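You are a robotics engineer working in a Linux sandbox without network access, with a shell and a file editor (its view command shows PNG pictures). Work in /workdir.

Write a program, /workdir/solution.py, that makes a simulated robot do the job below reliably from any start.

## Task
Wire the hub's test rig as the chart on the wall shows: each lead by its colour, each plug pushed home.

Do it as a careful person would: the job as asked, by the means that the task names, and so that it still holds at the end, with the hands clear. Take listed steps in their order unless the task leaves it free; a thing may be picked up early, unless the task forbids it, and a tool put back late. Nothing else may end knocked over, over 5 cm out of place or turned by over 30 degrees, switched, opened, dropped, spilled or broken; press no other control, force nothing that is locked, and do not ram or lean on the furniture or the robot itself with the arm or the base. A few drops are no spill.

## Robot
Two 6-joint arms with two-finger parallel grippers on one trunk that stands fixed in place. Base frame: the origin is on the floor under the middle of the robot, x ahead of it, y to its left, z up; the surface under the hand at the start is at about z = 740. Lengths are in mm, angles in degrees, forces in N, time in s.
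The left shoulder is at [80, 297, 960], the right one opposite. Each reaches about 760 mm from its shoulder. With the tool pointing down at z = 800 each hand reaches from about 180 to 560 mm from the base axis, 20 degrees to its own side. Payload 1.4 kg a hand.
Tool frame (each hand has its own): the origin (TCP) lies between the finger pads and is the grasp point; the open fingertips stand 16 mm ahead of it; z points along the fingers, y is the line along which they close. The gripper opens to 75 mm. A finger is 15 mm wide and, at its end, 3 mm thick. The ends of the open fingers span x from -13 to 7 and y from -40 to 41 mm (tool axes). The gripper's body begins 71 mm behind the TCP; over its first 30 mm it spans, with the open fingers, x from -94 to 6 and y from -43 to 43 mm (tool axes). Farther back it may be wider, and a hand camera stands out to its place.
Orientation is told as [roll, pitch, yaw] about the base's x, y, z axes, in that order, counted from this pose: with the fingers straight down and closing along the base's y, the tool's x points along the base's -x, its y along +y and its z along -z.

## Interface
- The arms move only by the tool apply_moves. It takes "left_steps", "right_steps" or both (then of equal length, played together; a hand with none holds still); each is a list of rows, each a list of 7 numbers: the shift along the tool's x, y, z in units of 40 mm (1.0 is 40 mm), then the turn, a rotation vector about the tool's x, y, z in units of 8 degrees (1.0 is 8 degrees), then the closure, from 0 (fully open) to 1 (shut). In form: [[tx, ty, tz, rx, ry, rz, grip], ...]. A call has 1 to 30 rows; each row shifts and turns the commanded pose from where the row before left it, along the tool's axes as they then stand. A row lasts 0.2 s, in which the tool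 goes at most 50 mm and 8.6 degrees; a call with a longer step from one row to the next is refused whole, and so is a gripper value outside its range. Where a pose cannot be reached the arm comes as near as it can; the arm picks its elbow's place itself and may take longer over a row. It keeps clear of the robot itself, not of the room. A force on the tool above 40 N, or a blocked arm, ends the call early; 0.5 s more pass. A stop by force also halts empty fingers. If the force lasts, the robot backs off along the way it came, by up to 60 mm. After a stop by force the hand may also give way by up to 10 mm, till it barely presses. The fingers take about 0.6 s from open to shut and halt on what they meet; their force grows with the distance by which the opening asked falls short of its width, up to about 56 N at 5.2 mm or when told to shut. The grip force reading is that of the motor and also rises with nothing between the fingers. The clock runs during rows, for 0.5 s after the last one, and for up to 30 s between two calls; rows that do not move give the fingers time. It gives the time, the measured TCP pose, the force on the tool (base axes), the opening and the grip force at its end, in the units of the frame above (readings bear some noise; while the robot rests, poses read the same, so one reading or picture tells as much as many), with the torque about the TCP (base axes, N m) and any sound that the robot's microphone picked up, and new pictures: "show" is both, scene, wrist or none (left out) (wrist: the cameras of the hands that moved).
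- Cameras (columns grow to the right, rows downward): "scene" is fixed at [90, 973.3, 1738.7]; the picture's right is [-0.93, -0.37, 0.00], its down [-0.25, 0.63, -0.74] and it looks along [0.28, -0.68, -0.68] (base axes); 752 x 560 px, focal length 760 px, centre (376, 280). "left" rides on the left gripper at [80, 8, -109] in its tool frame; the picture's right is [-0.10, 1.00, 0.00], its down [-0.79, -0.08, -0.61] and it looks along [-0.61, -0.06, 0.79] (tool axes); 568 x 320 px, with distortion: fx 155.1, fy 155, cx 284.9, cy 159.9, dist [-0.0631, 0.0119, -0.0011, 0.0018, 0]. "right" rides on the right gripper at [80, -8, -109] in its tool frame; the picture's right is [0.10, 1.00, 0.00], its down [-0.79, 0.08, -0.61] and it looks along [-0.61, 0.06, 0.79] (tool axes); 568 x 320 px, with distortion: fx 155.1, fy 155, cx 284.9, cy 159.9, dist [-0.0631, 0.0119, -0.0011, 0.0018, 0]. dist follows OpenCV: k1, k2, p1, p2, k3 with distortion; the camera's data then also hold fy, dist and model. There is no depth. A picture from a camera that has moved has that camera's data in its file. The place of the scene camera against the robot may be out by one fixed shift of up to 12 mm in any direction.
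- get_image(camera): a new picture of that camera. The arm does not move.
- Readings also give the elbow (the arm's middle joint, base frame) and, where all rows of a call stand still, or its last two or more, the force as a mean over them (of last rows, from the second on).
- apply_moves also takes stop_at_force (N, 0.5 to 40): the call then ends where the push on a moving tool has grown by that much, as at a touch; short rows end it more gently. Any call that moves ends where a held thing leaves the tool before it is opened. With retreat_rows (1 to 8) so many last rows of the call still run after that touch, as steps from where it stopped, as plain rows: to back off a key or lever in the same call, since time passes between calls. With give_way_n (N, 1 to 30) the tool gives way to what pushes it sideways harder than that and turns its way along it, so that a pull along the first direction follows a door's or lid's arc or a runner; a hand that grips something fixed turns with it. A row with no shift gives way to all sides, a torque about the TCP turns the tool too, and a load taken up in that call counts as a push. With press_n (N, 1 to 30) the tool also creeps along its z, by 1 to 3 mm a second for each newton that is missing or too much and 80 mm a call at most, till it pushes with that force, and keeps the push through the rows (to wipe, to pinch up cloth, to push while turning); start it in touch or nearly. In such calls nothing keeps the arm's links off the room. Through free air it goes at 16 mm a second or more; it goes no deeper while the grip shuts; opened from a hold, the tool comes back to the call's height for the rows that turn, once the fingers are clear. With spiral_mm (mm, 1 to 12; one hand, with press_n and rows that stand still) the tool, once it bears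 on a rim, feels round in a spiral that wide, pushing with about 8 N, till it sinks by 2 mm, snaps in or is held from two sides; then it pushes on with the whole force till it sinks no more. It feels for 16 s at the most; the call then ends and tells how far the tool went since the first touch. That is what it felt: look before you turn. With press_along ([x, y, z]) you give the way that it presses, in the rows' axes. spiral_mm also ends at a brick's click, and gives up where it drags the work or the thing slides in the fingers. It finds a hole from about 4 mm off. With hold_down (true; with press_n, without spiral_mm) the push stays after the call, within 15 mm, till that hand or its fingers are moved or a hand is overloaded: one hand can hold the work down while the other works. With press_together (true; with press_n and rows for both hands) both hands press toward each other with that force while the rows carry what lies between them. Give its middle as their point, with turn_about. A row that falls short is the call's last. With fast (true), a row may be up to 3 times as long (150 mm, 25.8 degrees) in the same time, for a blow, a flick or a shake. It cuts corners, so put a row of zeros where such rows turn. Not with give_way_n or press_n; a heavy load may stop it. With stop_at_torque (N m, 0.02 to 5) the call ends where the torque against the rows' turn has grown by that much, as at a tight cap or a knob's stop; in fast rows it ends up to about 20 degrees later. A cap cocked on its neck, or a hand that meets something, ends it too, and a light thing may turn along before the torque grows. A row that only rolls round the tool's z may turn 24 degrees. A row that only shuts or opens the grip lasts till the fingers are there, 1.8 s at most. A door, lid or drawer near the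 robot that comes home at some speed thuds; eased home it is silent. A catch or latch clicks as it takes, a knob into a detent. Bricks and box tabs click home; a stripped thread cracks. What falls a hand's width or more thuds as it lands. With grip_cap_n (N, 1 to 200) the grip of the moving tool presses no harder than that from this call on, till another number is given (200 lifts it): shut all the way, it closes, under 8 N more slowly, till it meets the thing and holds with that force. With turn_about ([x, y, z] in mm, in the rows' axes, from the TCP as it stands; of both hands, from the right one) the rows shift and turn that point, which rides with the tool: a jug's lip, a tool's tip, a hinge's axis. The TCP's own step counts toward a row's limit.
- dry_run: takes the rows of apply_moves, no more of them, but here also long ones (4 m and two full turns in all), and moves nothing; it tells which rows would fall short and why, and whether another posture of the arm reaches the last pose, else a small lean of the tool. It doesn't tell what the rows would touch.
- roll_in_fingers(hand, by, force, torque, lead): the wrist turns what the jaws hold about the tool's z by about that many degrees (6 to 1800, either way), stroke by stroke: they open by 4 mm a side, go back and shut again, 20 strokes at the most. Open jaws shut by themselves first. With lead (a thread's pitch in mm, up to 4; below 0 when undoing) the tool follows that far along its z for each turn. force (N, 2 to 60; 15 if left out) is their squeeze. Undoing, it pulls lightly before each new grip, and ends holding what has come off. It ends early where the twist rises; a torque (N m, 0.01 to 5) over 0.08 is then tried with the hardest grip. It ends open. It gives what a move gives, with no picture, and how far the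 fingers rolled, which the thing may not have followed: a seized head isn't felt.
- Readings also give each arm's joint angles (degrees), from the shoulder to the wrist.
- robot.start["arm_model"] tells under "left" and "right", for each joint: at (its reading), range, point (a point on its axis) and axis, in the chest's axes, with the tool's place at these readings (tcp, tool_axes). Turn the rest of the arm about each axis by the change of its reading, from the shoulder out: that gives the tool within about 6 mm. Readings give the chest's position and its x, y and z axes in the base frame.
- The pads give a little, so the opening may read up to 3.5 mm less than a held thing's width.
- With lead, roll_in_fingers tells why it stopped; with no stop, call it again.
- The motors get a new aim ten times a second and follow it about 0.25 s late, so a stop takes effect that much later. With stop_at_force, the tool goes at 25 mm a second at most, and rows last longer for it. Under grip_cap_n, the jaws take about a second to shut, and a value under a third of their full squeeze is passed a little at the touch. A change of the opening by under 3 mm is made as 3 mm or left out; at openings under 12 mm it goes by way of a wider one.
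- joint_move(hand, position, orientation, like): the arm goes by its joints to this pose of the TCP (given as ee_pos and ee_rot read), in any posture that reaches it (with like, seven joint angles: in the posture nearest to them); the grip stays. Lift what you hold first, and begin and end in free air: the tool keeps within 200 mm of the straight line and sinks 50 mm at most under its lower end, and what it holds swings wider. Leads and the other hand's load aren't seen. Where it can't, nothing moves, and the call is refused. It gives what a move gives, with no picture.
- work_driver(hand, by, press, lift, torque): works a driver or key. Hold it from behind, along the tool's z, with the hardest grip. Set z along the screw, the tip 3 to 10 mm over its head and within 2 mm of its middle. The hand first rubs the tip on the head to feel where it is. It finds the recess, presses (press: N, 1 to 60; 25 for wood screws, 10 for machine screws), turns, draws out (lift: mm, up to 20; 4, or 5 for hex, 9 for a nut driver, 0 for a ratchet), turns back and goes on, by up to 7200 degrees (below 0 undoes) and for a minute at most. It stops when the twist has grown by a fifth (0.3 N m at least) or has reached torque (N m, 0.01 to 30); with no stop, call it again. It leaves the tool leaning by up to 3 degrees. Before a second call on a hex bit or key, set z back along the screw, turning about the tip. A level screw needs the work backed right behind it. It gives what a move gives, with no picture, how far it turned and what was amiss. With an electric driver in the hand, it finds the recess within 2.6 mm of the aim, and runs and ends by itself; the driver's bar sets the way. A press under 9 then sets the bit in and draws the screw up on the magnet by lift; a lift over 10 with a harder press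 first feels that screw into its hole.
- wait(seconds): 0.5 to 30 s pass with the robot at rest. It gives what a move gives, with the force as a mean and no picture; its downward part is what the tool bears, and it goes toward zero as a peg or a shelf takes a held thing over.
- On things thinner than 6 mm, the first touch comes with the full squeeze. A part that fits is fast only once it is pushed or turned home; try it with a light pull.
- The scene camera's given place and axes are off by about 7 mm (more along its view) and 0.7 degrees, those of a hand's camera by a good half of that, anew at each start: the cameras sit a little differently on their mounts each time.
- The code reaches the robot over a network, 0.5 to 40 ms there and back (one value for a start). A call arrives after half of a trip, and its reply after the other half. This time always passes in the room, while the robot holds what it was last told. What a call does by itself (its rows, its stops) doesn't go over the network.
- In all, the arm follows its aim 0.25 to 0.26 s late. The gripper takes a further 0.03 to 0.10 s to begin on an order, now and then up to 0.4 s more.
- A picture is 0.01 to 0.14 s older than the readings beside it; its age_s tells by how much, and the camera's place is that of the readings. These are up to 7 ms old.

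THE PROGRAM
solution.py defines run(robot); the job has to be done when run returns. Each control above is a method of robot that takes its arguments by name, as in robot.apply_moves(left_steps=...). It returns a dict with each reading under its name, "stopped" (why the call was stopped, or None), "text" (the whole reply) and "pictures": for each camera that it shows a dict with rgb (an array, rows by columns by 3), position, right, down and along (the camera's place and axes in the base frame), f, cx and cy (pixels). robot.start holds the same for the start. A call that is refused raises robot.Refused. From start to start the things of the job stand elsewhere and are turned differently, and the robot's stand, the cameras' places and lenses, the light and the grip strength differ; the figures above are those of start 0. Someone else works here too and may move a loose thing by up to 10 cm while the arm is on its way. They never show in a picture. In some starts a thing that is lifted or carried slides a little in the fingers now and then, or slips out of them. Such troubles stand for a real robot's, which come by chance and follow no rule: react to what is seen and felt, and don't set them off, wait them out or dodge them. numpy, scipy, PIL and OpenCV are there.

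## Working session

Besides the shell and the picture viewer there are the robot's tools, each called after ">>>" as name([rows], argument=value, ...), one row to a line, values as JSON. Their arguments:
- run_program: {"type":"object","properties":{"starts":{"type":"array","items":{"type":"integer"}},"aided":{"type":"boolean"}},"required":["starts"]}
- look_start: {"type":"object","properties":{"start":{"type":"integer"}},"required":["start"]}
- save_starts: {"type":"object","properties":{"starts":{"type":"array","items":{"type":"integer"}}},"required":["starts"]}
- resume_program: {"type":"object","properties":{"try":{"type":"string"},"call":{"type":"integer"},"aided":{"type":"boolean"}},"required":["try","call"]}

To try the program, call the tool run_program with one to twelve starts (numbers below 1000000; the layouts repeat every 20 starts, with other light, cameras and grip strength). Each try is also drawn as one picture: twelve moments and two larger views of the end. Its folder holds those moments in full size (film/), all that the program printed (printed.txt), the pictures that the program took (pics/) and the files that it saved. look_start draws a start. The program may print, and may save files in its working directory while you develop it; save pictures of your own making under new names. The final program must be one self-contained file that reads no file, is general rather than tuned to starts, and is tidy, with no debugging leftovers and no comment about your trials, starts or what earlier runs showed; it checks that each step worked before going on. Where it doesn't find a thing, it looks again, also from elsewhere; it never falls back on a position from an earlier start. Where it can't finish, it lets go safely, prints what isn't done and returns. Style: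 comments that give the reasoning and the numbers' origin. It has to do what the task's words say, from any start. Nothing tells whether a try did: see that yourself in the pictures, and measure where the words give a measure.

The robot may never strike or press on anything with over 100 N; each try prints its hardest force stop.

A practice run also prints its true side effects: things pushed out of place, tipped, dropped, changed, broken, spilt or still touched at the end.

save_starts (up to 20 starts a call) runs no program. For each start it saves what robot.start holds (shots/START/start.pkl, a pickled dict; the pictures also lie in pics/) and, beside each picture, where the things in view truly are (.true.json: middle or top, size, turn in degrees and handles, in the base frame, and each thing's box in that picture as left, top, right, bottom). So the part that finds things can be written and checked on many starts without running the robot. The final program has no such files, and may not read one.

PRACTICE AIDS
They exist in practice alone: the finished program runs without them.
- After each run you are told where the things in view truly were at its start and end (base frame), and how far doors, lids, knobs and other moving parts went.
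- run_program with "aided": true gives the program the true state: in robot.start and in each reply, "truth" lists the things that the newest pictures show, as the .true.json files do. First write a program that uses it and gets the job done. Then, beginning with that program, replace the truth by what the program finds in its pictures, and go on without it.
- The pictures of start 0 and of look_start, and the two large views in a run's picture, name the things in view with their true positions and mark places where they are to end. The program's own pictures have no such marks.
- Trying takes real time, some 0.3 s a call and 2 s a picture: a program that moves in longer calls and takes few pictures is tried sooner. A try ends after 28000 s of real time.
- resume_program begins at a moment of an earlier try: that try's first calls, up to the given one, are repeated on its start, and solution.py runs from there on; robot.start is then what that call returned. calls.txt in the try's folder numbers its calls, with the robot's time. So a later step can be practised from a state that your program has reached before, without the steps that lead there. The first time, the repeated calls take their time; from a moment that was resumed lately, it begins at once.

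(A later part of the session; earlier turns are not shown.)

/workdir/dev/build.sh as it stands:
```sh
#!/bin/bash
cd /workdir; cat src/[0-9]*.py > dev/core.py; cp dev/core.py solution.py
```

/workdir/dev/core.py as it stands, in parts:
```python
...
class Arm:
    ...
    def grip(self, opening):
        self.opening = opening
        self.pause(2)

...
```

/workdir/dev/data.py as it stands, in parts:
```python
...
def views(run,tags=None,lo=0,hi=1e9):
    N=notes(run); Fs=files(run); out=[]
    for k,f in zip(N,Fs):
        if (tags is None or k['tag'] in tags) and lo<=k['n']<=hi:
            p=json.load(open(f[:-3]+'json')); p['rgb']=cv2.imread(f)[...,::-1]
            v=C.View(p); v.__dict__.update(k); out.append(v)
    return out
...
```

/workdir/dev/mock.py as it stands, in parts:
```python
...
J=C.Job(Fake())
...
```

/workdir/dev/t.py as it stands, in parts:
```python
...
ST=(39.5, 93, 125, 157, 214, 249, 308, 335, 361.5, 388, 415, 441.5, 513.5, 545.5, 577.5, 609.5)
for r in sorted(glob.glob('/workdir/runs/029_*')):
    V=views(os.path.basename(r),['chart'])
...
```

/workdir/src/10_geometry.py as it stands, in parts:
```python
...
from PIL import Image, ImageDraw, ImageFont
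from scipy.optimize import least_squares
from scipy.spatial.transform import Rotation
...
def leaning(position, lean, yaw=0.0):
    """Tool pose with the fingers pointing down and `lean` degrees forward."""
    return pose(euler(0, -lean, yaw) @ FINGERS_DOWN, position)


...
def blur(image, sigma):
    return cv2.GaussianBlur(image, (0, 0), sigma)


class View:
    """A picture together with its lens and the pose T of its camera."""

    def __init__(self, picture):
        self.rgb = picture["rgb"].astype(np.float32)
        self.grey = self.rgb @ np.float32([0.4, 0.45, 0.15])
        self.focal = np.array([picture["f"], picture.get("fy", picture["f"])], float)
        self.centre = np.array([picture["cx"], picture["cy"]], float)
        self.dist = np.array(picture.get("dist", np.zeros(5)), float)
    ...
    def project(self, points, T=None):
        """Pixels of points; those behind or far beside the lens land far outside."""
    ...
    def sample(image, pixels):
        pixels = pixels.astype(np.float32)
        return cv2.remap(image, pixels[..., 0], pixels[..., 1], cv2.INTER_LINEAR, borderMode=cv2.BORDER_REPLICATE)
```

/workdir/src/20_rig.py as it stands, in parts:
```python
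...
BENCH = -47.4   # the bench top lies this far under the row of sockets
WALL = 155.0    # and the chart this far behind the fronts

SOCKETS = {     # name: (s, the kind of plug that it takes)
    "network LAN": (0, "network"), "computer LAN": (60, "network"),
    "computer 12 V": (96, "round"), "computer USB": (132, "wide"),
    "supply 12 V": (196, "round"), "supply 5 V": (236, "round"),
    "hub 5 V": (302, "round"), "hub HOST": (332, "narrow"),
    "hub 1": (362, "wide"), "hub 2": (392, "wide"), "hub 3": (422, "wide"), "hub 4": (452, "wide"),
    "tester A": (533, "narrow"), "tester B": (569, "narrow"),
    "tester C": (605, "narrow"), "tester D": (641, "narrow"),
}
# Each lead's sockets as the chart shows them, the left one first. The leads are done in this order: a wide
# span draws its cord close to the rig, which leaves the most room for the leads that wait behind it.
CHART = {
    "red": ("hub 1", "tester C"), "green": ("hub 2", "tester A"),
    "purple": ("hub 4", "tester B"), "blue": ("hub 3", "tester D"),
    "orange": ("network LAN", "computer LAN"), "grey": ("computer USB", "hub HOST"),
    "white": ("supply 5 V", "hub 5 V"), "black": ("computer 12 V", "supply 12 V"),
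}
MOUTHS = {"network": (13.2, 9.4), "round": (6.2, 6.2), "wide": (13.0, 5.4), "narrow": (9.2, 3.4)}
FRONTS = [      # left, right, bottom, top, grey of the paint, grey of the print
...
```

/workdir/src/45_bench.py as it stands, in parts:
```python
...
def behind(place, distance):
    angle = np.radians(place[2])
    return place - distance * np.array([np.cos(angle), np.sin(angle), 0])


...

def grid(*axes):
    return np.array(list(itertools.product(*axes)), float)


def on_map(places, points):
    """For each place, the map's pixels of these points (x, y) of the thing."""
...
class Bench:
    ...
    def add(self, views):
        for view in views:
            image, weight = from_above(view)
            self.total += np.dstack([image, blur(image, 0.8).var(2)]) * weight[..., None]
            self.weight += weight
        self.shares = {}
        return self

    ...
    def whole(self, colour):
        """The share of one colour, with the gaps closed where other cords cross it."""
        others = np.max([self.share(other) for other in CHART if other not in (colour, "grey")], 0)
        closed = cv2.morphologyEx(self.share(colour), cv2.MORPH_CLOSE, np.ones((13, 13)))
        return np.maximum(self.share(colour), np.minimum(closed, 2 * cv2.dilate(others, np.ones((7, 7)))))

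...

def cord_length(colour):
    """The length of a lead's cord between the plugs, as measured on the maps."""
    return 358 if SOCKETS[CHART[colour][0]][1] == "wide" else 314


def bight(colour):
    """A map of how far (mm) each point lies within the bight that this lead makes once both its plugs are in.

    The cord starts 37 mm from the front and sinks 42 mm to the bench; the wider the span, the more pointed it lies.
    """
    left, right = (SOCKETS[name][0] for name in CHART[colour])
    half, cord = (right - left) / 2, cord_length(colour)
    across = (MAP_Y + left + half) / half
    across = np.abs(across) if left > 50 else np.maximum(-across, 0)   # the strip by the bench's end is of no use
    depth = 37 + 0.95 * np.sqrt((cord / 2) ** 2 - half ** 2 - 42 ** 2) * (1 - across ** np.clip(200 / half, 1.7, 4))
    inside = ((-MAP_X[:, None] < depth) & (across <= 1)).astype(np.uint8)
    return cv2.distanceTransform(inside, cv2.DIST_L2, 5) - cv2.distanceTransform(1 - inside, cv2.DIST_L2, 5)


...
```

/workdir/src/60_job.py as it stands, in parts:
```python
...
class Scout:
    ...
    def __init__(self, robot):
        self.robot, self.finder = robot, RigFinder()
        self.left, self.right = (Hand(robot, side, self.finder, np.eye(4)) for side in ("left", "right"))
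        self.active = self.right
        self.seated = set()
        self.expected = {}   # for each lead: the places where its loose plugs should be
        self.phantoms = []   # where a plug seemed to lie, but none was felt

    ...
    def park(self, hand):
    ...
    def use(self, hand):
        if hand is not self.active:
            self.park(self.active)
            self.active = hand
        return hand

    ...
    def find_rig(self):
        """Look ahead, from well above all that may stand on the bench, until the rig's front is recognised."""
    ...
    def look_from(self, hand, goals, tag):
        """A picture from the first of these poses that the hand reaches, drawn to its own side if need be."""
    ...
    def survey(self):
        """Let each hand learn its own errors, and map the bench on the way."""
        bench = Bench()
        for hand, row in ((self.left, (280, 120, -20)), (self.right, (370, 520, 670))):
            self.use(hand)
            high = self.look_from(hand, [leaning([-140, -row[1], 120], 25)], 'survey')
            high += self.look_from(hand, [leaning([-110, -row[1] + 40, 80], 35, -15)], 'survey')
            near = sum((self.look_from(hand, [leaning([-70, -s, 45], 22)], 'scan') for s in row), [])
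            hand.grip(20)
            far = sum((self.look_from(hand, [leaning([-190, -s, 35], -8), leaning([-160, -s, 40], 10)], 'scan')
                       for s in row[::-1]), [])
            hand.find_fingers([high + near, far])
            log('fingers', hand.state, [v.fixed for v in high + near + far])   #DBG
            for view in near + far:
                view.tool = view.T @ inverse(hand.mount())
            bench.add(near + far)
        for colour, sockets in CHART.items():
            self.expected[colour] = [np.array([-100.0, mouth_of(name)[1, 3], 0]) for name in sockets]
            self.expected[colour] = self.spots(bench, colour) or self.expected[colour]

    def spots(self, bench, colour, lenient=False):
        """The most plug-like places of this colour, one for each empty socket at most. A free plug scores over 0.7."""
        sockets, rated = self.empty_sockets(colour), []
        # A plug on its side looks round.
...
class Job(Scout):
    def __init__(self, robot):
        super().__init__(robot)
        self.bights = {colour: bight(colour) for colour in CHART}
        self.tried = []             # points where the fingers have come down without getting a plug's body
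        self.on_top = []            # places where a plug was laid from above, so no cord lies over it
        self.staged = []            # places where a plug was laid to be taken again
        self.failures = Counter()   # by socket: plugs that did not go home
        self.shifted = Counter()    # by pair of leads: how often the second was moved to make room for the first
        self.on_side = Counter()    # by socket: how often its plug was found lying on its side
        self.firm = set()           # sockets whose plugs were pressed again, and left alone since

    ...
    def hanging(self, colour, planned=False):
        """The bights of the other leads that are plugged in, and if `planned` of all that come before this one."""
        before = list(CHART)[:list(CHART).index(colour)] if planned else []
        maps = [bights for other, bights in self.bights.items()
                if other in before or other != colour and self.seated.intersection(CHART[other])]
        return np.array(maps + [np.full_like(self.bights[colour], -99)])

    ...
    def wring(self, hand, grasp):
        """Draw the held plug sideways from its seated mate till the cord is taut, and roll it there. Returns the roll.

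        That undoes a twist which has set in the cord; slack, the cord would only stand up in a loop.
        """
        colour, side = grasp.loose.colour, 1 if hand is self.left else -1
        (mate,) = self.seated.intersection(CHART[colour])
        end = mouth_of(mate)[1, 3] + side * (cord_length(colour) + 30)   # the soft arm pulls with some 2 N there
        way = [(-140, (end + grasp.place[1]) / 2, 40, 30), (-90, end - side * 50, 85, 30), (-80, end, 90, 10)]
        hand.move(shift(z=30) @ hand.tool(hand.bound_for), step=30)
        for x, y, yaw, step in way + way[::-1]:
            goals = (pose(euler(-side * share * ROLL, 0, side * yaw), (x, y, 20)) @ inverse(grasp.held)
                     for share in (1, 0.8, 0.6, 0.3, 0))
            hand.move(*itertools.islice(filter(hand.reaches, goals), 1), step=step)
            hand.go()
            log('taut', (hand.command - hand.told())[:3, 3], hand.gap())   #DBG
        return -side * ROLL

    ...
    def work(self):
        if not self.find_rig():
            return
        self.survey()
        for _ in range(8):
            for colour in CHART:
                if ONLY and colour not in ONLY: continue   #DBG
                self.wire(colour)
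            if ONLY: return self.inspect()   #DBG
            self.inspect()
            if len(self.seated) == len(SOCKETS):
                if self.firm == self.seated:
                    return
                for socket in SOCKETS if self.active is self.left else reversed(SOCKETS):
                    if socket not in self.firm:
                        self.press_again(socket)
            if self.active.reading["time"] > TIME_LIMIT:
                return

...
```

View /workdir/dev/a.png

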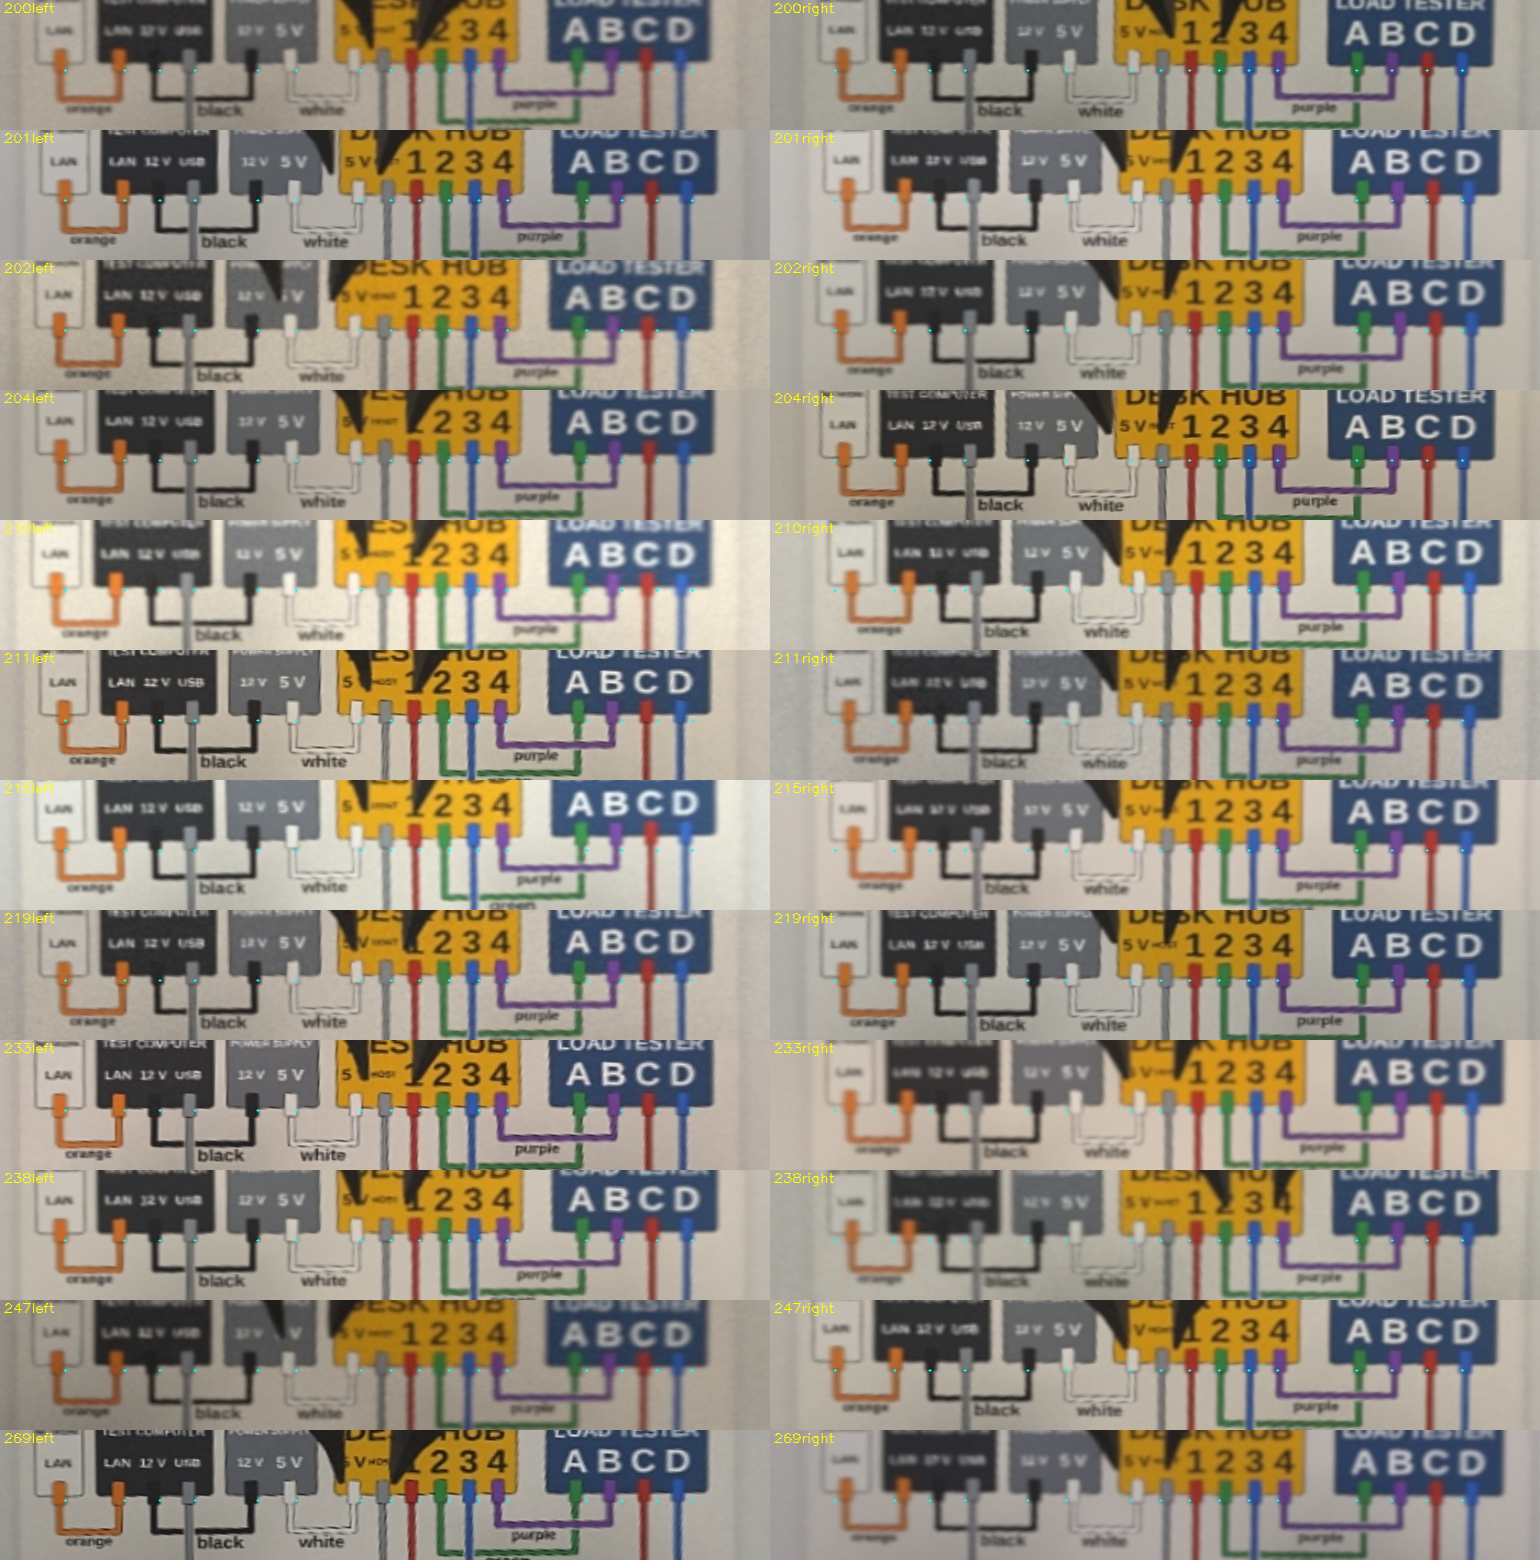

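```bash
cd /workdir && cp -r src old/src028 && python3 - <<'EOF'
p='src/10_geometry.py'; s=open(p).read()
s=s.replace("from scipy.optimize import least_squares","from scipy.optimize import least_squares, linear_sum_assignment")
s=s.replace('''class View:''','''def grid(*axes):
    return np.array(list(itertools.product(*axes)), float)


class View:''')
open(p,'w').write(s)
p='src/45_bench.py'; s=open(p).read()
s=s.replace('''def grid(*axes):
    return np.array(list(itertools.product(*axes)), float)


''','')
s=s.replace("for other in CHART if","for other in LEADS if").replace("for colour in CHART}","for colour in LEADS}")
s=s.replace('''def cord_length(colour):
    """The length of a lead's cord between the plugs, as measured on the maps."""
    return 358 if SOCKETS[CHART[colour][0]][1] == "wide" else 314


def bight(colour):
    """A map of how far (mm) each point lies within the bight that this lead makes once both its plugs are in.
''','''def cord_length(sockets):
    """The length between the plugs of the cord that joins these two sockets, as measured on the maps."""
    return 358 if SOCKETS[sockets[0]][1] in ("wide", "narrow") else 314


def bight(sockets):
    """A map of how far (mm) each point lies within the bight of a lead that is plugged into these two sockets.
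''')
s=s.replace('''for name in CHART[colour])
    half, cord = (right - left) / 2, cord_length(colour)''','''for name in sockets)
    half, cord = (right - left) / 2, cord_length(sockets)''')
s=s.replace("np.sqrt((cord / 2) ** 2 - half ** 2 - 42 ** 2)","np.sqrt(max((cord / 2) ** 2 - half ** 2 - 42 ** 2, 0))")
assert 'CHART' not in s
open(p,'w').write(s)
p='src/20_rig.py'; s=open(p).read()
a=s.index("# Each lead's sockets as the chart shows them"); b=s.index("MOUTHS = {")
s=s[:a]+s[b:]
s=s.replace("WALL = 155.0    # and the chart this far behind the fronts\n","")
s=s.rstrip('\n')+'''


# ------------------------------------------------------------------ the chart
# It hangs on the wall behind the rig and draws the five boxes with a stub under
# each socket, in the colour of the lead that belongs there.

WALL = 155.0   # behind the fronts
STUBS = np.array([39.5, 93, 125, 157, 214, 249, 308, 335, 361.5, 388, 415, 441.5, 513.5, 545.5, 577.5, 609.5])   # s
STUB_LEVEL = 277.0
# Each lead's ink, as the logarithm of its red, green and blue over the paper's. The leads are done in this
# order: those with a wide span lie close to the rig, which leaves the most room for those that wait behind.
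LEADS = {"red": (-0.38, -1.05, -1.1), "green": (-0.9, -0.5, -0.8), "purple": (-0.66, -0.93, -0.4),
         "blue": (-1.1, -0.75, -0.25), "orange": (-0.27, -0.52, -0.72), "grey": (-0.47, -0.44, -0.42),
         "white": (-0.14, -0.13, -0.13), "black": (-1.0, -1.0, -1.05)}


def read_chart(view):
    """Each lead's two sockets, the left one first, or None where the picture leaves a doubt."""
    image = np.log(blur(view.rgb, 0.7) + 4)

    def inks_at(s, z):
        return view.sample(image, view.project(np.stack(np.broadcast_arrays(WALL, -s, z), -1)))

    paper = np.percentile(inks_at(np.arange(20, 630, 3.0), np.arange(180, 250, 3.0)[:, None]), 70, axis=(0, 1))
    # The camera's pose is good to some 10 mm here, so the row of stubs is tried with its ends and its level shifted.
    left, right, up = grid(range(-20, 21, 2), range(-20, 21, 2), range(-15, 16, 3)).T[..., None]
    inks = inks_at(STUBS + left + (right - left) * (STUBS - STUBS[0]) / np.ptp(STUBS), STUB_LEVEL + up) - paper
    off = inks[:, :, None] - np.array(list(LEADS.values()))
    misfits = np.linalg.norm(off - 0.6 * off.mean(3, keepdims=True), axis=3)   # blur changes brightness more than hue
    best = min(misfits, key=lambda misfit: np.tile(misfit, 2)[linear_sum_assignment(np.tile(misfit, 2))].sum())
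    read_chart.best, read_chart.inks = best, inks[[m is not None and np.array_equal(m, best) for m in misfits].index(True)]   #DBG
    chart = {colour: tuple(name for name, ink in zip(SOCKETS, best.argmin(1)) if ink == k)
             for k, colour in enumerate(LEADS)}
    makes = (["network", "network"], ["round", "round"], ["narrow", "wide"])
    return chart if all(sorted(SOCKETS[name][1] for name in pair) in makes for pair in chart.values()) else None

'''
open(p,'w').write(s)

p='src/60_job.py'; s=open(p).read()
s=s.replace("for colour, sockets in CHART.items()","for colour, sockets in self.chart.items()")
s=s.replace("cord_length(colour)","cord_length(self.chart[colour])")
s=s.replace("CHART[","self.chart[")
s=s.replace("list(CHART)","list(LEADS)").replace("for colour in CHART:","for colour in LEADS:")
s=s.replace("        self.bights = {colour: bight(colour) for colour in CHART}\n","        self.bights = {}\n")
s=s.replace("        self.seated = set()\n","        self.chart = None\n        self.seated = set()\n")
s=s.replace('''        """Let each hand learn its own errors, and map the bench on the way."""''','''        """Let each hand learn its own errors, map the bench on the way and read the chart. Returns whether all worked."""''')
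s=s.replace('''            hand.grip(20)
            far =''','''            if not any(view.fixed for view in high + near):
                return False
            hand.grip(20)
            far =''')
s=s.replace('''            bench.add(near + far)
        for colour''','''            bench.add(near + far)
            for place in ((0, -325, 320), (-50, -280, 310), (20, -370, 330)):
                for view in [] if self.chart else self.look_from(hand, [leaning(place, 60)], 'chart'):
                    self.chart = read_chart(view)
                    log('CHART', self.chart, read_chart.best.min(1).max())   #DBG
        if not self.chart:
            return False
        for colour''')
s=s.replace('''            self.expected[colour] = self.spots(bench, colour) or self.expected[colour]
''','''            self.expected[colour] = self.spots(bench, colour) or self.expected[colour]
        return True
''')
s=s.replace('''        if not self.find_rig():
            return
        self.survey()
''','''        if not (self.find_rig() and self.survey()):
            print("Not done: no lead is wired, as the rig or its chart could not be made out.")
            return
        self.bights = {colour: bight(sockets) for colour, sockets in self.chart.items()}
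''')
s=s.replace('''        self.park(self.active)
        for colour, sockets in self.chart.items():''','''        self.park(self.active)
        for colour, sockets in (self.chart or {}).items():''')
print([l for l in s.split('\n') if 'CHART' in l])
open(p,'w').write(s)
EOF
bash dev/build.sh; cd dev; cat > chart4.py <<'EOF'
from data import *
import glob,time
TRUE={"red": ("hub 1", "tester C"), "green": ("hub 2", "tester A"),"purple": ("hub 4", "tester B"), "blue": ("hub 3", "tester D"),"orange": ("network LAN", "computer LAN"), "grey": ("computer USB", "hub HOST"),"white": ("supply 5 V", "hub 5 V"), "black": ("computer 12 V", "supply 12 V")}
col=[next(c for c in TRUE if n in TRUE[c]) for n in C.SOCKETS]; idx=np.array([list(C.LEADS).index(c) for c in col])
I=[];res=[]
for r in sorted(glob.glob('/workdir/runs/%s_*'%sys.argv[1])):
    row=[]
    for k,v in enumerate(views(os.path.basename(r),['chart'])):
        t=time.time(); c=C.read_chart(v); t=time.time()-t; B=C.read_chart.best.copy(); own=B[np.arange(16),idx]; B[np.arange(16),idx]=9
        row.append('%s %.2f %.2f'%('ok' if c==TRUE else 'None' if c is None else 'WRONG',own.max(),(B.min(1)-own).min()))
        if k%3==2 and c==TRUE: I.append(C.read_chart.inks)
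    print(r[-3:],' | '.join(row))
print(t)
I=np.array(I)
for k,c in enumerate(C.LEADS): x=I[:,idx==k].reshape(-1,3); print(c,x.mean(0),x.std(0))
EOF
python3 chart4.py 029
```

```text
["                    log('CHART', self.chart, read_chart.best.min(1).max())   #DBG"]
200 ok 0.22 0.04 | ok 0.17 0.08 | ok 0.28 0.07 | None 0.22 -0.04 | None 0.22 -0.03 | ok 0.11 0.13
201 ok 0.19 0.02 | ok 0.20 0.01 | ok 0.26 0.05 | ok 0.18 0.04 | ok 0.16 0.06 | ok 0.17 0.15
202 ok 0.17 0.13 | None 0.21 -0.01 | None 0.22 -0.03 | ok 0.18 0.11 | ok 0.12 0.09 | ok 0.15 0.10
204 ok 0.19 0.14 | ok 0.21 0.14 | ok 0.19 0.04 | ok 0.15 0.13 | ok 0.16 0.08 | ok 0.16 0.14
210 ok 0.26 0.07 | ok 0.26 0.08 | ok 0.21 0.08 | ok 0.17 0.08 | ok 0.16 0.09 | ok 0.29 0.04
211 ok 0.17 0.12 | ok 0.21 0.11 | ok 0.16 0.08 | ok 0.15 0.11 | ok 0.14 0.13 | ok 0.18 0.05
215 ok 0.23 0.00 | ok 0.19 0.04 | None 0.22 -0.04 | None 0.21 -0.01 | ok 0.15 0.10 | ok 0.25 0.10
219 None 0.27 -0.02 | ok 0.30 0.06 | None 0.29 -0.06 | ok 0.14 0.12 | ok 0.14 0.11 | ok 0.17 0.18
233 ok 0.21 0.10 | ok 0.22 0.12 | ok 0.17 0.06 | ok 0.13 0.15 | ok 0.14 0.13 | ok 0.22 0.07
238 ok 0.20 0.01 | None 0.24 -0.07 | None 0.21 -0.02 | ok 0.15 0.11 | ok 0.15 0.10 | ok 0.16 0.16
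247 ok 0.16 0.12 | ok 0.18 0.05 | None 0.27 -0.05 | ok 0.11 0.17 | None 0.22 -0.04 | ok 0.17 0.11
269 ok 0.19 0.02 | ok 0.23 0.04 | ok 0.22 0.14 | ok 0.16 0.09 | ok 0.16 0.12 | ok 0.16 0.09
0.11554718017578125
red [-0.26 -0.95 -0.99] [0.05 0.08 0.09]
green [-0.94 -0.43 -0.8 ] [0.08 0.04 0.06]
purple [-0.58 -0.86 -0.31] [0.04 0.06 0.05]
blue [-0.96 -0.64 -0.15] [0.11 0.07 0.06]
orange [-0.11 -0.41 -0.71] [0.03 0.06 0.12]
grey [-0.44 -0.41 -0.36] [0.05 0.05 0.05]
white [-0.05 -0.04 -0.02] [0.04 0.05 0.05]
black [-0.97 -0.97 -0.96] [0.11 0.11 0.11]
```

```bash
cd /workdir/dev; cat > chart5.py <<'EOF'
from data import *
import glob
from scipy.optimize import linear_sum_assignment
TRUE={"red": ("hub 1", "tester C"), "green": ("hub 2", "tester A"),"purple": ("hub 4", "tester B"), "blue": ("hub 3", "tester D"),"orange": ("network LAN", "computer LAN"), "grey": ("computer USB", "hub HOST"),"white": ("supply 5 V", "hub 5 V"), "black": ("computer 12 V", "supply 12 V")}
col=[next(c for c in TRUE if n in TRUE[c]) for n in C.SOCKETS]; idx=np.array([list(C.LEADS).index(c) for c in col])
V=[v for r in sorted(glob.glob('/workdir/runs/029_*')) for v in views(os.path.basename(r),['chart'])]
G=C.grid(range(-20, 21, 2), range(-20, 21, 2), range(-15, 16, 3))
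def samples(view,ST,sig):
    image = np.log(C.blur(view.rgb, sig) + 4)
    at=lambda s,z: view.sample(image, view.project(np.stack(np.broadcast_arrays(155., -s, z), -1)))
    paper = np.percentile(at(np.arange(20, 630, 3.0), np.arange(180, 250, 3.0)[:, None]), 70, axis=(0, 1))
    left, right, up = G.T[..., None]
    return at(ST + left + (right - left) * (ST - ST[0]) / np.ptp(ST), 277 + up) - paper
ST=C.STUBS
for sig in (0.5,0.9):
  S=[samples(v,ST,sig) for v in V]
  for w in (0.0,0.3,0.6):
    INK=1.4*np.array([(-.26,-.95,-.99),(-.94,-.43,-.8),(-.58,-.86,-.31),(-.96,-.64,-.15),(-.11,-.6,-1.),(-.4,-.38,-.33),(-.0,-.0,-.0),(-1.1,-1.1,-1.1)])
    for it in range(2):
        M=[];I=[];O=[];GG=[]
        for s in S:
            off=s[:,:,None]-INK; mis=np.linalg.norm(off-w*off.mean(3,keepdims=True),axis=3)
            k=np.argmin([np.tile(m,2)[linear_sum_assignment(np.tile(m,2))].sum() for m in mis])
            B=mis[k].copy(); own=B[np.arange(16),idx]; B[np.arange(16),idx]=9
            M.append((B.min(1)-own).min()); O.append(own.max()); I.append(s[k]); GG.append(G[k])
        M=np.array(M); I=np.array(I)
        print(sig,w,it,'margin',np.sort(M)[:4],np.median(M).round(2),'near',np.sort(M[2::3])[:3],'own',np.max(O).round(2),np.mean(GG,0),np.abs(GG).max(0))
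        INK=np.array([I[2::3][:,idx==k].reshape(-1,3).mean(0) for k in range(8)])
    print(INK.round(2).tolist())
EOF
python3 chart5.py
```

```text
0.5 0.0 0 margin [-0.39 -0.22 -0.2  -0.2 ] -0.01 near [-0.39 -0.22 -0.2 ] own 0.9 [ 1.03 -2.44 -2.46] [16. 12. 15.]
0.5 0.0 1 margin [0.13 0.2  0.23 0.26] 0.41 near [0.13 0.23 0.26] own 0.39 [ 1.   -1.94 -3.88] [16. 14. 12.]
[[-0.20000000298023224, -1.100000023841858, -1.149999976158142], [-1.059999942779541, -0.38999998569488525, -0.8500000238418579], [-0.550000011920929, -0.9200000166893005, -0.2199999988079071], [-1.1299999952316284, -0.6700000166893005, -0.07999999821186066], [-0.029999999329447746, -0.5099999904632568, -1.100000023841858], [-0.4099999964237213, -0.3700000047683716, -0.30000001192092896], [0.07000000029802322, 0.07999999821186066, 0.10000000149011612], [-1.399999976158142, -1.399999976158142, -1.3700000047683716]]
0.5 0.3 0 margin [-0.26 -0.04 -0.02 -0.02] 0.09 near [-0.26  0.    0.01] own 0.73 [ 1.25 -2.47 -2.71] [16. 12. 12.]
0.5 0.3 1 margin [0.14 0.28 0.28 0.28] 0.37 near [0.3  0.3  0.32] own 0.39 [ 0.72 -1.72 -4.  ] [14. 14. 12.]
[[-0.1899999976158142, -1.1100000143051147, -1.159999966621399], [-1.059999942779541, -0.3700000047683716, -0.8399999737739563], [-0.5299999713897705, -0.9100000262260437, -0.20000000298023224], [-1.1399999856948853, -0.6600000262260437, -0.05999999865889549], [-0.029999999329447746, -0.5, -1.1100000143051147], [-0.4000000059604645, -0.36000001430511475, -0.28999999165534973], [0.07999999821186066, 0.09000000357627869, 0.11999999731779099], [-1.3899999856948853, -1.3899999856948853, -1.3600000143051147]]
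0.5 0.6 0 margin [-0.01  0.01  0.03  0.04] 0.12 near [0.03 0.05 0.06] own 0.41 [ 1.28 -2.06 -3.29] [16. 12. 12.]
0.5 0.6 1 margin [0.16 0.18 0.18 0.19] 0.25 near [0.19 0.2  0.2 ] own 0.37 [ 0.89 -1.67 -3.71] [16. 14. 12.]
[[-0.17000000178813934, -1.1100000143051147, -1.1699999570846558], [-1.0700000524520874, -0.36000001430511475, -0.8399999737739563], [-0.5199999809265137, -0.9100000262260437, -0.18000000715255737], [-1.149999976158142, -0.6499999761581421, -0.03999999910593033], [-0.009999999776482582, -0.5, -1.1200000047683716], [-0.38999998569488525, -0.3499999940395355, -0.2800000011920929], [0.09000000357627869, 0.10000000149011612, 0.11999999731779099], [-1.3799999952316284, -1.3799999952316284, -1.350000023841858]]
0.9 0.0 0 margin [-0.32 -0.28 -0.28 -0.21] -0.06 near [-0.28 -0.19 -0.16] own 0.9 [ 0.78 -2.06  1.79] [18. 12. 12.]
0.9 0.0 1 margin [0.02 0.05 0.16 0.16] 0.42 near [0.37 0.38 0.38] own 0.49 [ 1.11 -1.83 -1.71] [14. 14.  9.]
[[-0.17000000178813934, -1.090000033378601, -1.149999976158142], [-1.059999942779541, -0.3499999940395355, -0.8399999737739563], [-0.5099999904632568, -0.8899999856948853, -0.18000000715255737], [-1.1200000047683716, -0.6399999856948853, -0.05000000074505806], [0.009999999776482582, -0.47999998927116394, -1.1200000047683716], [-0.3799999952316284, -0.3400000035762787, -0.27000001072883606], [0.09000000357627869, 0.10000000149011612, 0.11999999731779099], [-1.350000023841858, -1.340000033378601, -1.2999999523162842]]
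0.9 0.3 0 margin [-0.13 -0.12 -0.12 -0.11] 0.04 near [-0.05 -0.04  0.  ] own 0.68 [ 1.06 -2.33  1.  ] [16. 12. 12.]
0.9 0.3 1 margin [0.07 0.1  0.18 0.19] 0.36 near [0.28 0.36 0.36] own 0.44 [ 1.03 -1.78 -1.75] [14. 14.  9.]
[[-0.15000000596046448, -1.100000023841858, -1.1699999570846558], [-1.059999942779541, -0.3400000035762787, -0.8399999737739563], [-0.5, -0.8899999856948853, -0.17000000178813934], [-1.1299999952316284, -0.6399999856948853, -0.029999999329447746], [0.009999999776482582, -0.47999998927116394, -1.1200000047683716], [-0.3799999952316284, -0.3400000035762787, -0.27000001072883606], [0.09000000357627869, 0.10000000149011612, 0.11999999731779099], [-1.350000023841858, -1.340000033378601, -1.2999999523162842]]
0.9 0.6 0 margin [-0.13 -0.07 -0.06 -0.06] 0.08 near [0.03 0.04 0.04] own 0.53 [ 1.   -1.94 -0.17] [16. 12. 12.]
0.9 0.6 1 margin [0.1  0.12 0.13 0.15] 0.24 near [0.21 0.22 0.23] own 0.41 [ 1.   -1.64 -1.79] [14. 12.  9.]
[[-0.15000000596046448, -1.100000023841858, -1.1699999570846558], [-1.0700000524520874, -0.3400000035762787, -0.8399999737739563], [-0.5, -0.8899999856948853, -0.17000000178813934], [-1.1299999952316284, -0.6299999952316284, -0.019999999552965164], [0.009999999776482582, -0.47999998927116394, -1.1299999952316284], [-0.3799999952316284, -0.3400000035762787, -0.27000001072883606], [0.09000000357627869, 0.10999999940395355, 0.11999999731779099], [-1.350000023841858, -1.340000033378601, -1.2999999523162842]]
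```

```bash
cd /workdir && python3 - <<'EOF'
p='src/20_rig.py'; s=open(p).read()
a=s.index('LEADS = {"red"'); b=s.index('def read_chart')
s=s[:a]+'''LEADS = {"red": (-0.17, -1.09, -1.15), "green": (-1.06, -0.35, -0.84), "purple": (-0.51, -0.89, -0.18),
         "blue": (-1.12, -0.64, -0.05), "orange": (0.01, -0.48, -1.12), "grey": (-0.38, -0.34, -0.27),
         "white": (0.09, 0.10, 0.12), "black": (-1.35, -1.34, -1.30)}


'''+s[b:]
s=s.replace("STUB_LEVEL = 277.0","STUB_LEVEL = 275.0").replace("blur(view.rgb, 0.7) + 4","blur(view.rgb, 0.8) + 4")
s=s.replace('''    off = inks[:, :, None] - np.array(list(LEADS.values()))
    misfits = np.linalg.norm(off - 0.6 * off.mean(3, keepdims=True), axis=3)   # blur changes brightness more than hue
''','''    misfits = np.linalg.norm(inks[:, :, None] - np.array(list(LEADS.values())), axis=3)
    # The right one of these rows shows each ink twice.
''')
s=s.replace("inks[[m is not None and np.array_equal(m, best) for m in misfits].index(True)]","inks[(misfits == best).all((1, 2)).argmax()]")
open(p,'w').write(s)
EOF
bash dev/build.sh; cd dev; python3 chart4.py 029 | cut -c1-120; cat mock.py | head -120
```

```text
200 ok 0.28 0.32 | ok 0.24 0.35 | ok 0.23 0.30 | ok 0.23 0.41 | ok 0.20 0.45 | ok 0.10 0.47
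201 ok 0.16 0.48 | ok 0.11 0.52 | ok 0.09 0.54 | ok 0.21 0.48 | ok 0.15 0.52 | ok 0.16 0.51
202 ok 0.18 0.39 | ok 0.16 0.42 | ok 0.14 0.40 | ok 0.24 0.44 | ok 0.18 0.48 | ok 0.14 0.52
204 ok 0.19 0.38 | ok 0.12 0.44 | ok 0.12 0.43 | ok 0.20 0.46 | ok 0.10 0.51 | ok 0.11 0.43
210 ok 0.23 0.35 | ok 0.22 0.41 | ok 0.13 0.44 | ok 0.28 0.40 | ok 0.28 0.40 | ok 0.18 0.50
211 ok 0.14 0.39 | ok 0.15 0.42 | ok 0.09 0.49 | ok 0.35 0.25 | ok 0.22 0.44 | ok 0.20 0.50
215 ok 0.22 0.36 | ok 0.22 0.33 | ok 0.14 0.41 | ok 0.46 0.05 | ok 0.29 0.39 | ok 0.25 0.48
219 ok 0.18 0.40 | ok 0.19 0.36 | ok 0.14 0.43 | ok 0.27 0.41 | ok 0.20 0.46 | ok 0.09 0.54
233 ok 0.17 0.44 | ok 0.15 0.48 | ok 0.13 0.49 | ok 0.37 0.22 | ok 0.25 0.43 | ok 0.29 0.38
238 ok 0.17 0.39 | ok 0.16 0.47 | ok 0.12 0.45 | ok 0.40 0.15 | ok 0.29 0.38 | ok 0.22 0.49
247 ok 0.26 0.33 | ok 0.28 0.27 | ok 0.21 0.30 | ok 0.24 0.43 | ok 0.15 0.50 | ok 0.08 0.49
269 ok 0.20 0.34 | ok 0.21 0.41 | ok 0.14 0.47 | ok 0.38 0.25 | ok 0.34 0.29 | ok 0.14 0.51
0.1015012264251709
red [-0.16 -1.09 -1.16] [0.03 0.04 0.06]
green [-1.06 -0.35 -0.84] [0.05 0.02 0.03]
purple [-0.51 -0.9  -0.17] [0.03 0.03 0.03]
blue [-1.13 -0.64 -0.03] [0.06 0.03 0.03]
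orange [ 0.   -0.48 -1.11] [0.04 0.04 0.1 ]
grey [-0.38 -0.34 -0.27] [0.04 0.03 0.03]
white [0.09 0.1  0.12] [0.02 0.02 0.02]
black [-1.35 -1.34 -1.3 ] [0.05 0.04 0.04]
# mock.py batch start seed : runs the job's logic against recorded pictures and an ideal arm, to catch errors
from data import *
import time, dbg, copy, random
class RR: n=0; truth=None
dbg.R=RR; dbg.out=open('/tmp/mock.txt','w')
batch,s=sys.argv[1:3]; run=f'{batch}_start{s}'; random.seed(int(sys.argv[3]))
start=pickle.load(open(f'/workdir/shots/{int(s)%20}/start.pkl','rb'))
class Fake:
    Refused=RuntimeError
    def __init__(s): s.start=start
    def get_image(s,**k): pass
V=views(run,['scan'],0,36); clock=[0]
def go(self,**o):
    for r in self.rows: assert np.linalg.norm(r[:3])*40<=50 and np.linalg.norm(r[3:6])*8<=8.6 and 0<=r[6]<=1,r
    clock[0]+=0.2*len(self.rows)+0.5*bool(self.rows); self.rows=[]; RR.n+=1
    q=self.commanded(); T=self.chain.forward(q)[0]; r=dict(self.reading); sd=self.side
    r[sd+'_ee_pos']=T[:3,3].tolist(); r[sd+'_ee_rot']=C.Rotation.from_matrix(T[:3,:3]@C.FINGERS_DOWN).as_euler('xyz',degrees=True).tolist()
    j=np.zeros(7); j[C.JOINTS]=q; r[sd+'_joint angles']=j.tolist(); r[sd+'_opening']=max(self.opening,self.width); r['time']=clock[0]
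    self.reading=r; self.bound_for=q
    if random.random()<0.3: self.heard+='snap'
    return True
def look(self,tag=''):
    self.go(); v=copy.copy(min(V,key=lambda v:np.linalg.norm(v.tool[:3,3]-self.tool()[:3,3])+(80 if v.tool[0,3]<-120 else 0)))
    if tag not in('hover','search','inspect'): v.tool=self.tool(); v.T=v.tool@self.mount()
    return v
take=C.Hand.take
def take2(self,goal,opening,*a,**k):
    self.width=0; v=take(self,goal,opening,*a,**k)
    w=opening-(9 if len(a)>2 or len(a)==1 else 12); self.width=(w-0.9 if w>5 else 1)+(3 if random.random()<0.2 else 0); self.go(); return v
C.Hand.go=go; C.Hand.look=look; C.Hand.take=take2; C.Hand.width=0
pi=C.Hand.plug_in
def plug_in(self,plug,held,mouth):
    pi(self,plug,held,mouth); return self.push_home(plug,held,mouth) and random.random()<0.9
C.Hand.plug_in=plug_in
J=C.Job(Fake())
for h in (J.left,J.right):
    k=[v for v in V if v.side==h.side][-1]; h.state=k.state.copy(); h.rig=k.rig@C.inverse(C.nudge(k.state[12:]))
B=C.Bench().add(V)
def survey():
    for colour,sockets in C.CHART.items():
        J.expected[colour]=[np.array([-100.0,C.mouth_of(n)[1,3],0]) for n in sockets]
        J.expected[colour]=J.spots(B,colour) or J.expected[colour]
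J.survey=survey; J.find_rig=lambda:True; C.TIME_LIMIT=int(sys.argv[4]); C.FORCE+=['purple','white','red','orange']
import cProfile,pstats
t=time.time(); cProfile.run('J.work(); J.finish()','/tmp/prof'); print('cpu',time.time()-t,'clock',clock)
pstats.Stats('/tmp/prof').sort_stats('cumtime').print_stats(8)
```

```bash
cd /workdir && python3 - <<'EOF'
p='src/20_rig.py'; s=open(p).read()
s=s.replace('''    return chart if all(sorted(SOCKETS[name][1] for name in pair) in makes for pair in chart.values()) else None
''','''    fitting = all(sorted(SOCKETS[name][1] for name in pair) in makes for pair in chart.values())
    return chart if fitting and best.min(1).max() < 0.45 else None   # two inks lie 0.6 apart or more
''')
open(p,'w').write(s)
p='dev/mock.py'; s=open(p).read()
s=s.replace('''def survey():
    for colour,sockets in C.CHART.items():''','''def survey():
    J.chart={"red": ("hub 1", "tester C"), "green": ("hub 2", "tester A"),"purple": ("hub 4", "tester B"), "blue": ("hub 3", "tester D"),"orange": ("network LAN", "computer LAN"), "grey": ("computer USB", "hub HOST"),"white": ("supply 5 V", "hub 5 V"), "black": ("computer 12 V", "supply 12 V")}
    for colour,sockets in J.chart.items():''').replace('''or J.expected[colour]
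J.survey''','''or J.expected[colour]
    return True
J.survey''')
open(p,'w').write(s)
import numpy as np, itertools
I=np.array([(-0.17, -1.09, -1.15),(-1.06, -0.35, -0.84),(-0.51, -0.89, -0.18),(-1.12, -0.64, -0.05),(0.01, -0.48, -1.12),(-0.38, -0.34, -0.27),(0.09, 0.10, 0.12),(-1.35, -1.34, -1.30)])
print(min(np.linalg.norm(a-b) for a,b in itertools.combinations(I,2)))
EOF
bash dev/build.sh; grep -ln "CHART" dev/*.py; cd dev; (timeout 500 python3 mock.py 019 8 1 2400 2>&1 | head -30; grep -cE "AGAIN" /tmp/mock.txt; grep -E "taut|PULL|LIFT" /tmp/mock.txt | cut -c1-100 | head -20)
```

```text
0.57227615711298
dev/core.py
dev/dist.py
dev/entry.py
dev/free.py
dev/inh.py
dev/pitch.py
dev/pulls.py
dev/pushes.py
dev/reach.py
dev/res_tail.py
dev/smoke.py
dev/sv_tail.py
Not done: the red lead is not in hub 1.
Not checked: the red lead is in tester C, but may not be right home.
Not done: the green lead is not in hub 2.
Not done: the green lead is not in tester A.
Not checked: the purple lead is in hub 4, but may not be right home.
Not checked: the purple lead is in tester B, but may not be right home.
Not done: the blue lead is not in hub 3.
Not done: the blue lead is not in tester D.
Not done: the orange lead is not in network LAN.
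Not checked: the orange lead is in computer LAN, but may not be right home.
Not done: the grey lead is not in computer USB.
Not checked: the grey lead is in hub HOST, but may not be right home.
Not done: the white lead is not in supply 5 V.
Not done: the white lead is not in hub 5 V.
Not done: the black lead is not in computer 12 V.
Not checked: the black lead is in supply 12 V, but may not be right home.
cpu 185.75822353363037 clock [2455.3000000000116]
Sat Dec 26 19:53:33 2026    /tmp/prof

         74339505 function calls (74325828 primitive calls) in 185.754 seconds

   Ordered by: cumulative time
   List reduced from 478 to 8 due to restriction <8>

   ncalls  tottime  percall  cumtime  percall filename:lineno(function)
        1    0.000    0.000  185.754  185.754 {built-in method builtins.exec}
        1    0.000    0.000  185.754  185.754 <string>:1(<module>)
        1    0.007    0.007  185.746  185.746 /workdir/dev/core.py:2122(work)
       16    0.011    0.001  184.903   11.556 /workdir/dev/core.py:2059(wire)
       97    0.091    0.001  134.395    1.386 /workdir/dev/core.py:1607(sight)
0
57 PULL tester C True 11.30
168 taut [ 0. -0. -0.] 6.70
169 taut [ 0. -0.  0.] 6.70
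170 taut [ 0. -0. -0.] 6.70
171 taut [ 0. -0. -0.] 6.70
172 taut [ 0. -0. -0.] 6.70
173 taut [ 0. -0. -0.] 6.70
193 taut [ 0. -0. -0.] 6.70
194 taut [ 0. -0.  0.] 6.70
195 taut [ 0. -0. -0.] 6.70
196 taut [ 0. -0. -0.] 6.70
197 taut [ 0. -0. -0.] 6.70
198 taut [ 0. -0. -0.] 6.70
218 taut [ 0. -0. -0.] 6.70
219 taut [ 0. -0.  0.] 6.70
220 taut [ 0. -0. -0.] 6.70
221 taut [ 0. -0. -0.] 6.70
222 taut [ 0. -0. -0.] 6.70
223 taut [ 0. -0. -0.] 6.70
229 PULL tester C True 11.30
```

```bash
cd /workdir && sed -i 's/# two inks lie 0.6 apart or more/# two inks lie 0.57 apart or more/' src/20_rig.py && bash dev/build.sh && cat >> dev/data.py <<'EOF'
C.CHART={"red": ("hub 1", "tester C"), "green": ("hub 2", "tester A"),"purple": ("hub 4", "tester B"), "blue": ("hub 3", "tester D"),"orange": ("network LAN", "computer LAN"), "grey": ("computer USB", "hub HOST"),"white": ("supply 5 V", "hub 5 V"), "black": ("computer 12 V", "supply 12 V")}
EOF
cd dev; sed 's/^import cProfile,pstats/J.seated=set(C.SOCKETS); J.inspect=lambda:None\nimport cProfile,pstats/' mock.py > mock2.py; timeout 500 python3 mock2.py 019 8 1 2400 2>&1 | head -8; grep -E "AGAIN" /tmp/mock.txt | head -30; cat story.py dist.py; cd ..; cp -r src old/src030
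```

```text
cpu 1.4778234958648682 clock [162.10000000000002]
Sat Dec 26 19:53:54 2026    /tmp/prof

         1282277 function calls (1281843 primitive calls) in 1.476 seconds

   Ordered by: cumulative time
   List reduced from 266 to 8 due to restriction <8>

6 AGAIN tester D True 10.08
13 AGAIN tester C True 10.03
18 AGAIN tester B MISSED 14.30
25 AGAIN tester A True 9.59
32 AGAIN hub 4 True 8.81
39 AGAIN hub 3 True 8.57
46 AGAIN hub 2 False 8.37
55 AGAIN hub 1 True 8.24
62 AGAIN hub HOST False 8.20
72 AGAIN hub 5 V True 8.23
79 AGAIN supply 5 V True 8.65
86 AGAIN supply 12 V True 9.00
93 AGAIN computer USB True 9.62
100 AGAIN computer 12 V True 9.81
107 AGAIN computer LAN True 9.87
114 AGAIN network LAN True 9.81
122 AGAIN tester B True 9.87
import sys,re
# story.py batch start... : one line for each step
def short(x): return x.replace('computer','pc').replace('tester','t').replace('network','net').replace('supply','sup').replace(' ','')
for s in sys.argv[2:]:
    print('==',s); line=''
    for l in open(f'/workdir/runs/{sys.argv[1]}_start{s}/out.txt'):
        w=l.split()
        if len(w)<2: continue
        n,t=w[0],w[1]; r=l.split(None,2)[2].strip() if len(w)>2 else ''
        nums=lambda x: ','.join(str(round(float(a))) for a in x.split())
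        if t=='SIGHT':
            if line: print(line)
            m=re.match(r'(.*?) \(\(\[(.*?)\]',r); k=r.split('truth')[0].count('['); line=f"{n} {short(m[1])}{'/'*(k-1)} ({nums(m[2])})"
        elif t=='GRASP':
            m=re.findall(r'-?[\d.]+',r); line+=f" {r[0].upper()}"+('' if (m[0],m[1])==('-13.20','40.00') and 'False' in r else f"[{float(m[0]):.0f}/{float(m[1]):.0f}{'r' if 'True' in r else ''}]")+(f" c{float(m[2]):.1f}" if float(m[2])>.5 else '')+('~' if 'askew' in r else '')
        elif t=='shut': line+=' HIGH' if 'False' in r else f" g{float(w[3]):.1f}"+(f'h{float(w[4]):.0f}' if float(w[4])>2 else '')
        elif t=='ROOM': line+=f" ROOM:{w[2]}{float(w[3]):.0f}"
        elif t=='touch': line+=' t'
        elif t=='probe': line+='p'
        elif t=='push': line+='P'+('!' if 'snap' in r else '')
        elif t=='DONE': line+=f" DONE@{float(w[-1]):.0f}"
        elif t=='FAILED': line+=f" {'CAUGHT' if 'caught' in r else 'FAIL'}(g{float(w[-1]):.1f})"
        elif t=='ASIDE': line+=f" >({nums(re.search(r'\[(.*?)\]',r)[1])})"+('' if w[-2]=='True' else '^')+('' if w[-1]=='True' else '?')
        elif t=='halt': line+=f" <{n} {r[r.find("hand)")+6:][:22]}>" if 'reach' not in r else f' <{n} reach>'
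        elif t=='PULL': line+=f'\n{n} PULL {short(r)}'
        elif t=='LIFT': line+=f'\n{n} LIFT {r}'
        elif t=='LAND': line+=f' LAND {r}'
        elif t=='last': line+='L'
        elif t=='END': line+=f' END {r}'
        elif t=='withdraw': line+=f' w{w[2]}'
        elif t=='NO': line+=' NOGRASP'
        elif t=='NOT': line+=f' | {n} NOTFOUND {w[3]}'
        elif t=='AGAIN': line+=f' | {n} AGAIN {r}'
        elif t=='INSPECT':
            m=re.match(r'(.*?) \[(.*?)\] \[(.*?)\]',r); e=sorted(map(float,m[2].split()))[-2:]
            if e and sum(e)/len(e)>.72: line+=f' | {n} GONE {m[1]}'
        elif t=='CAP' or 'Traceback' in l: line+=' '+t
    print(line)
from data import *
import re,glob
col={s:c for c,ss in C.CHART.items() for s in ss}
NOM={'wide':527.4,'narrow':526,'round':528,'network':529.4}
for b in sys.argv[1].split(','):
  for d in sorted(glob.glob(f'/workdir/runs/{b}_start*')):
    run=d.split('/')[-1]; N=notes(run); L=open(d+'/out.txt').read().split('\n')
    ev=[(int(m[1]),m[2],m[3]) for l in L if (m:=re.match(r'(\d+) (DONE|PULL) (.*?) (\d+ \d+\.\d+|True.*)$',l))]
    y0=round((N[-1]['rig'][1,3]-37)/50)*50+37
    for n,w,sock in ev:
        if w!='DONE': continue
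        end=min([k for k,w2,s2 in ev if s2==sock and k>n]+[9999]); kind=C.SOCKETS[sock][1]; y=y0-C.SOCKETS[sock][0]; out=[]; last=None; base=None
        for k in N:
            if not n<k['n']<end-4: continue
            T=[t for t in k['truth'] or [] if col[sock] in t['name'] and 'plug' in t['name'] and kind in t['name']]
            if not T: continue
            t=min(T,key=lambda t:abs(t['centre'][1]-y)+abs(t['centre'][2]-788))
            if len(T)<(2 if kind in('round','network') else 1) and abs(t['centre'][1]-y)>10: continue
            x=t['centre'][0]; x=x-NOM[kind]+(50 if x<500 else 0); s=(round(x),round(t['centre'][1]-y),round(t['centre'][2]-788))
            bad=x<-1.2 or abs(s[1])>1 or abs(s[2])>1
            if bad and s!=last: out.append(f"{k['n']}{k['tag'][:4]}{s}".replace(' ',''))
            if not bad and last is not None: out.append(f"{k['n']}ok")
            last=s if bad else None
        if out: print(run,sock,n,*out[:7],'...',out[-1] if len(out)>7 else '')
```

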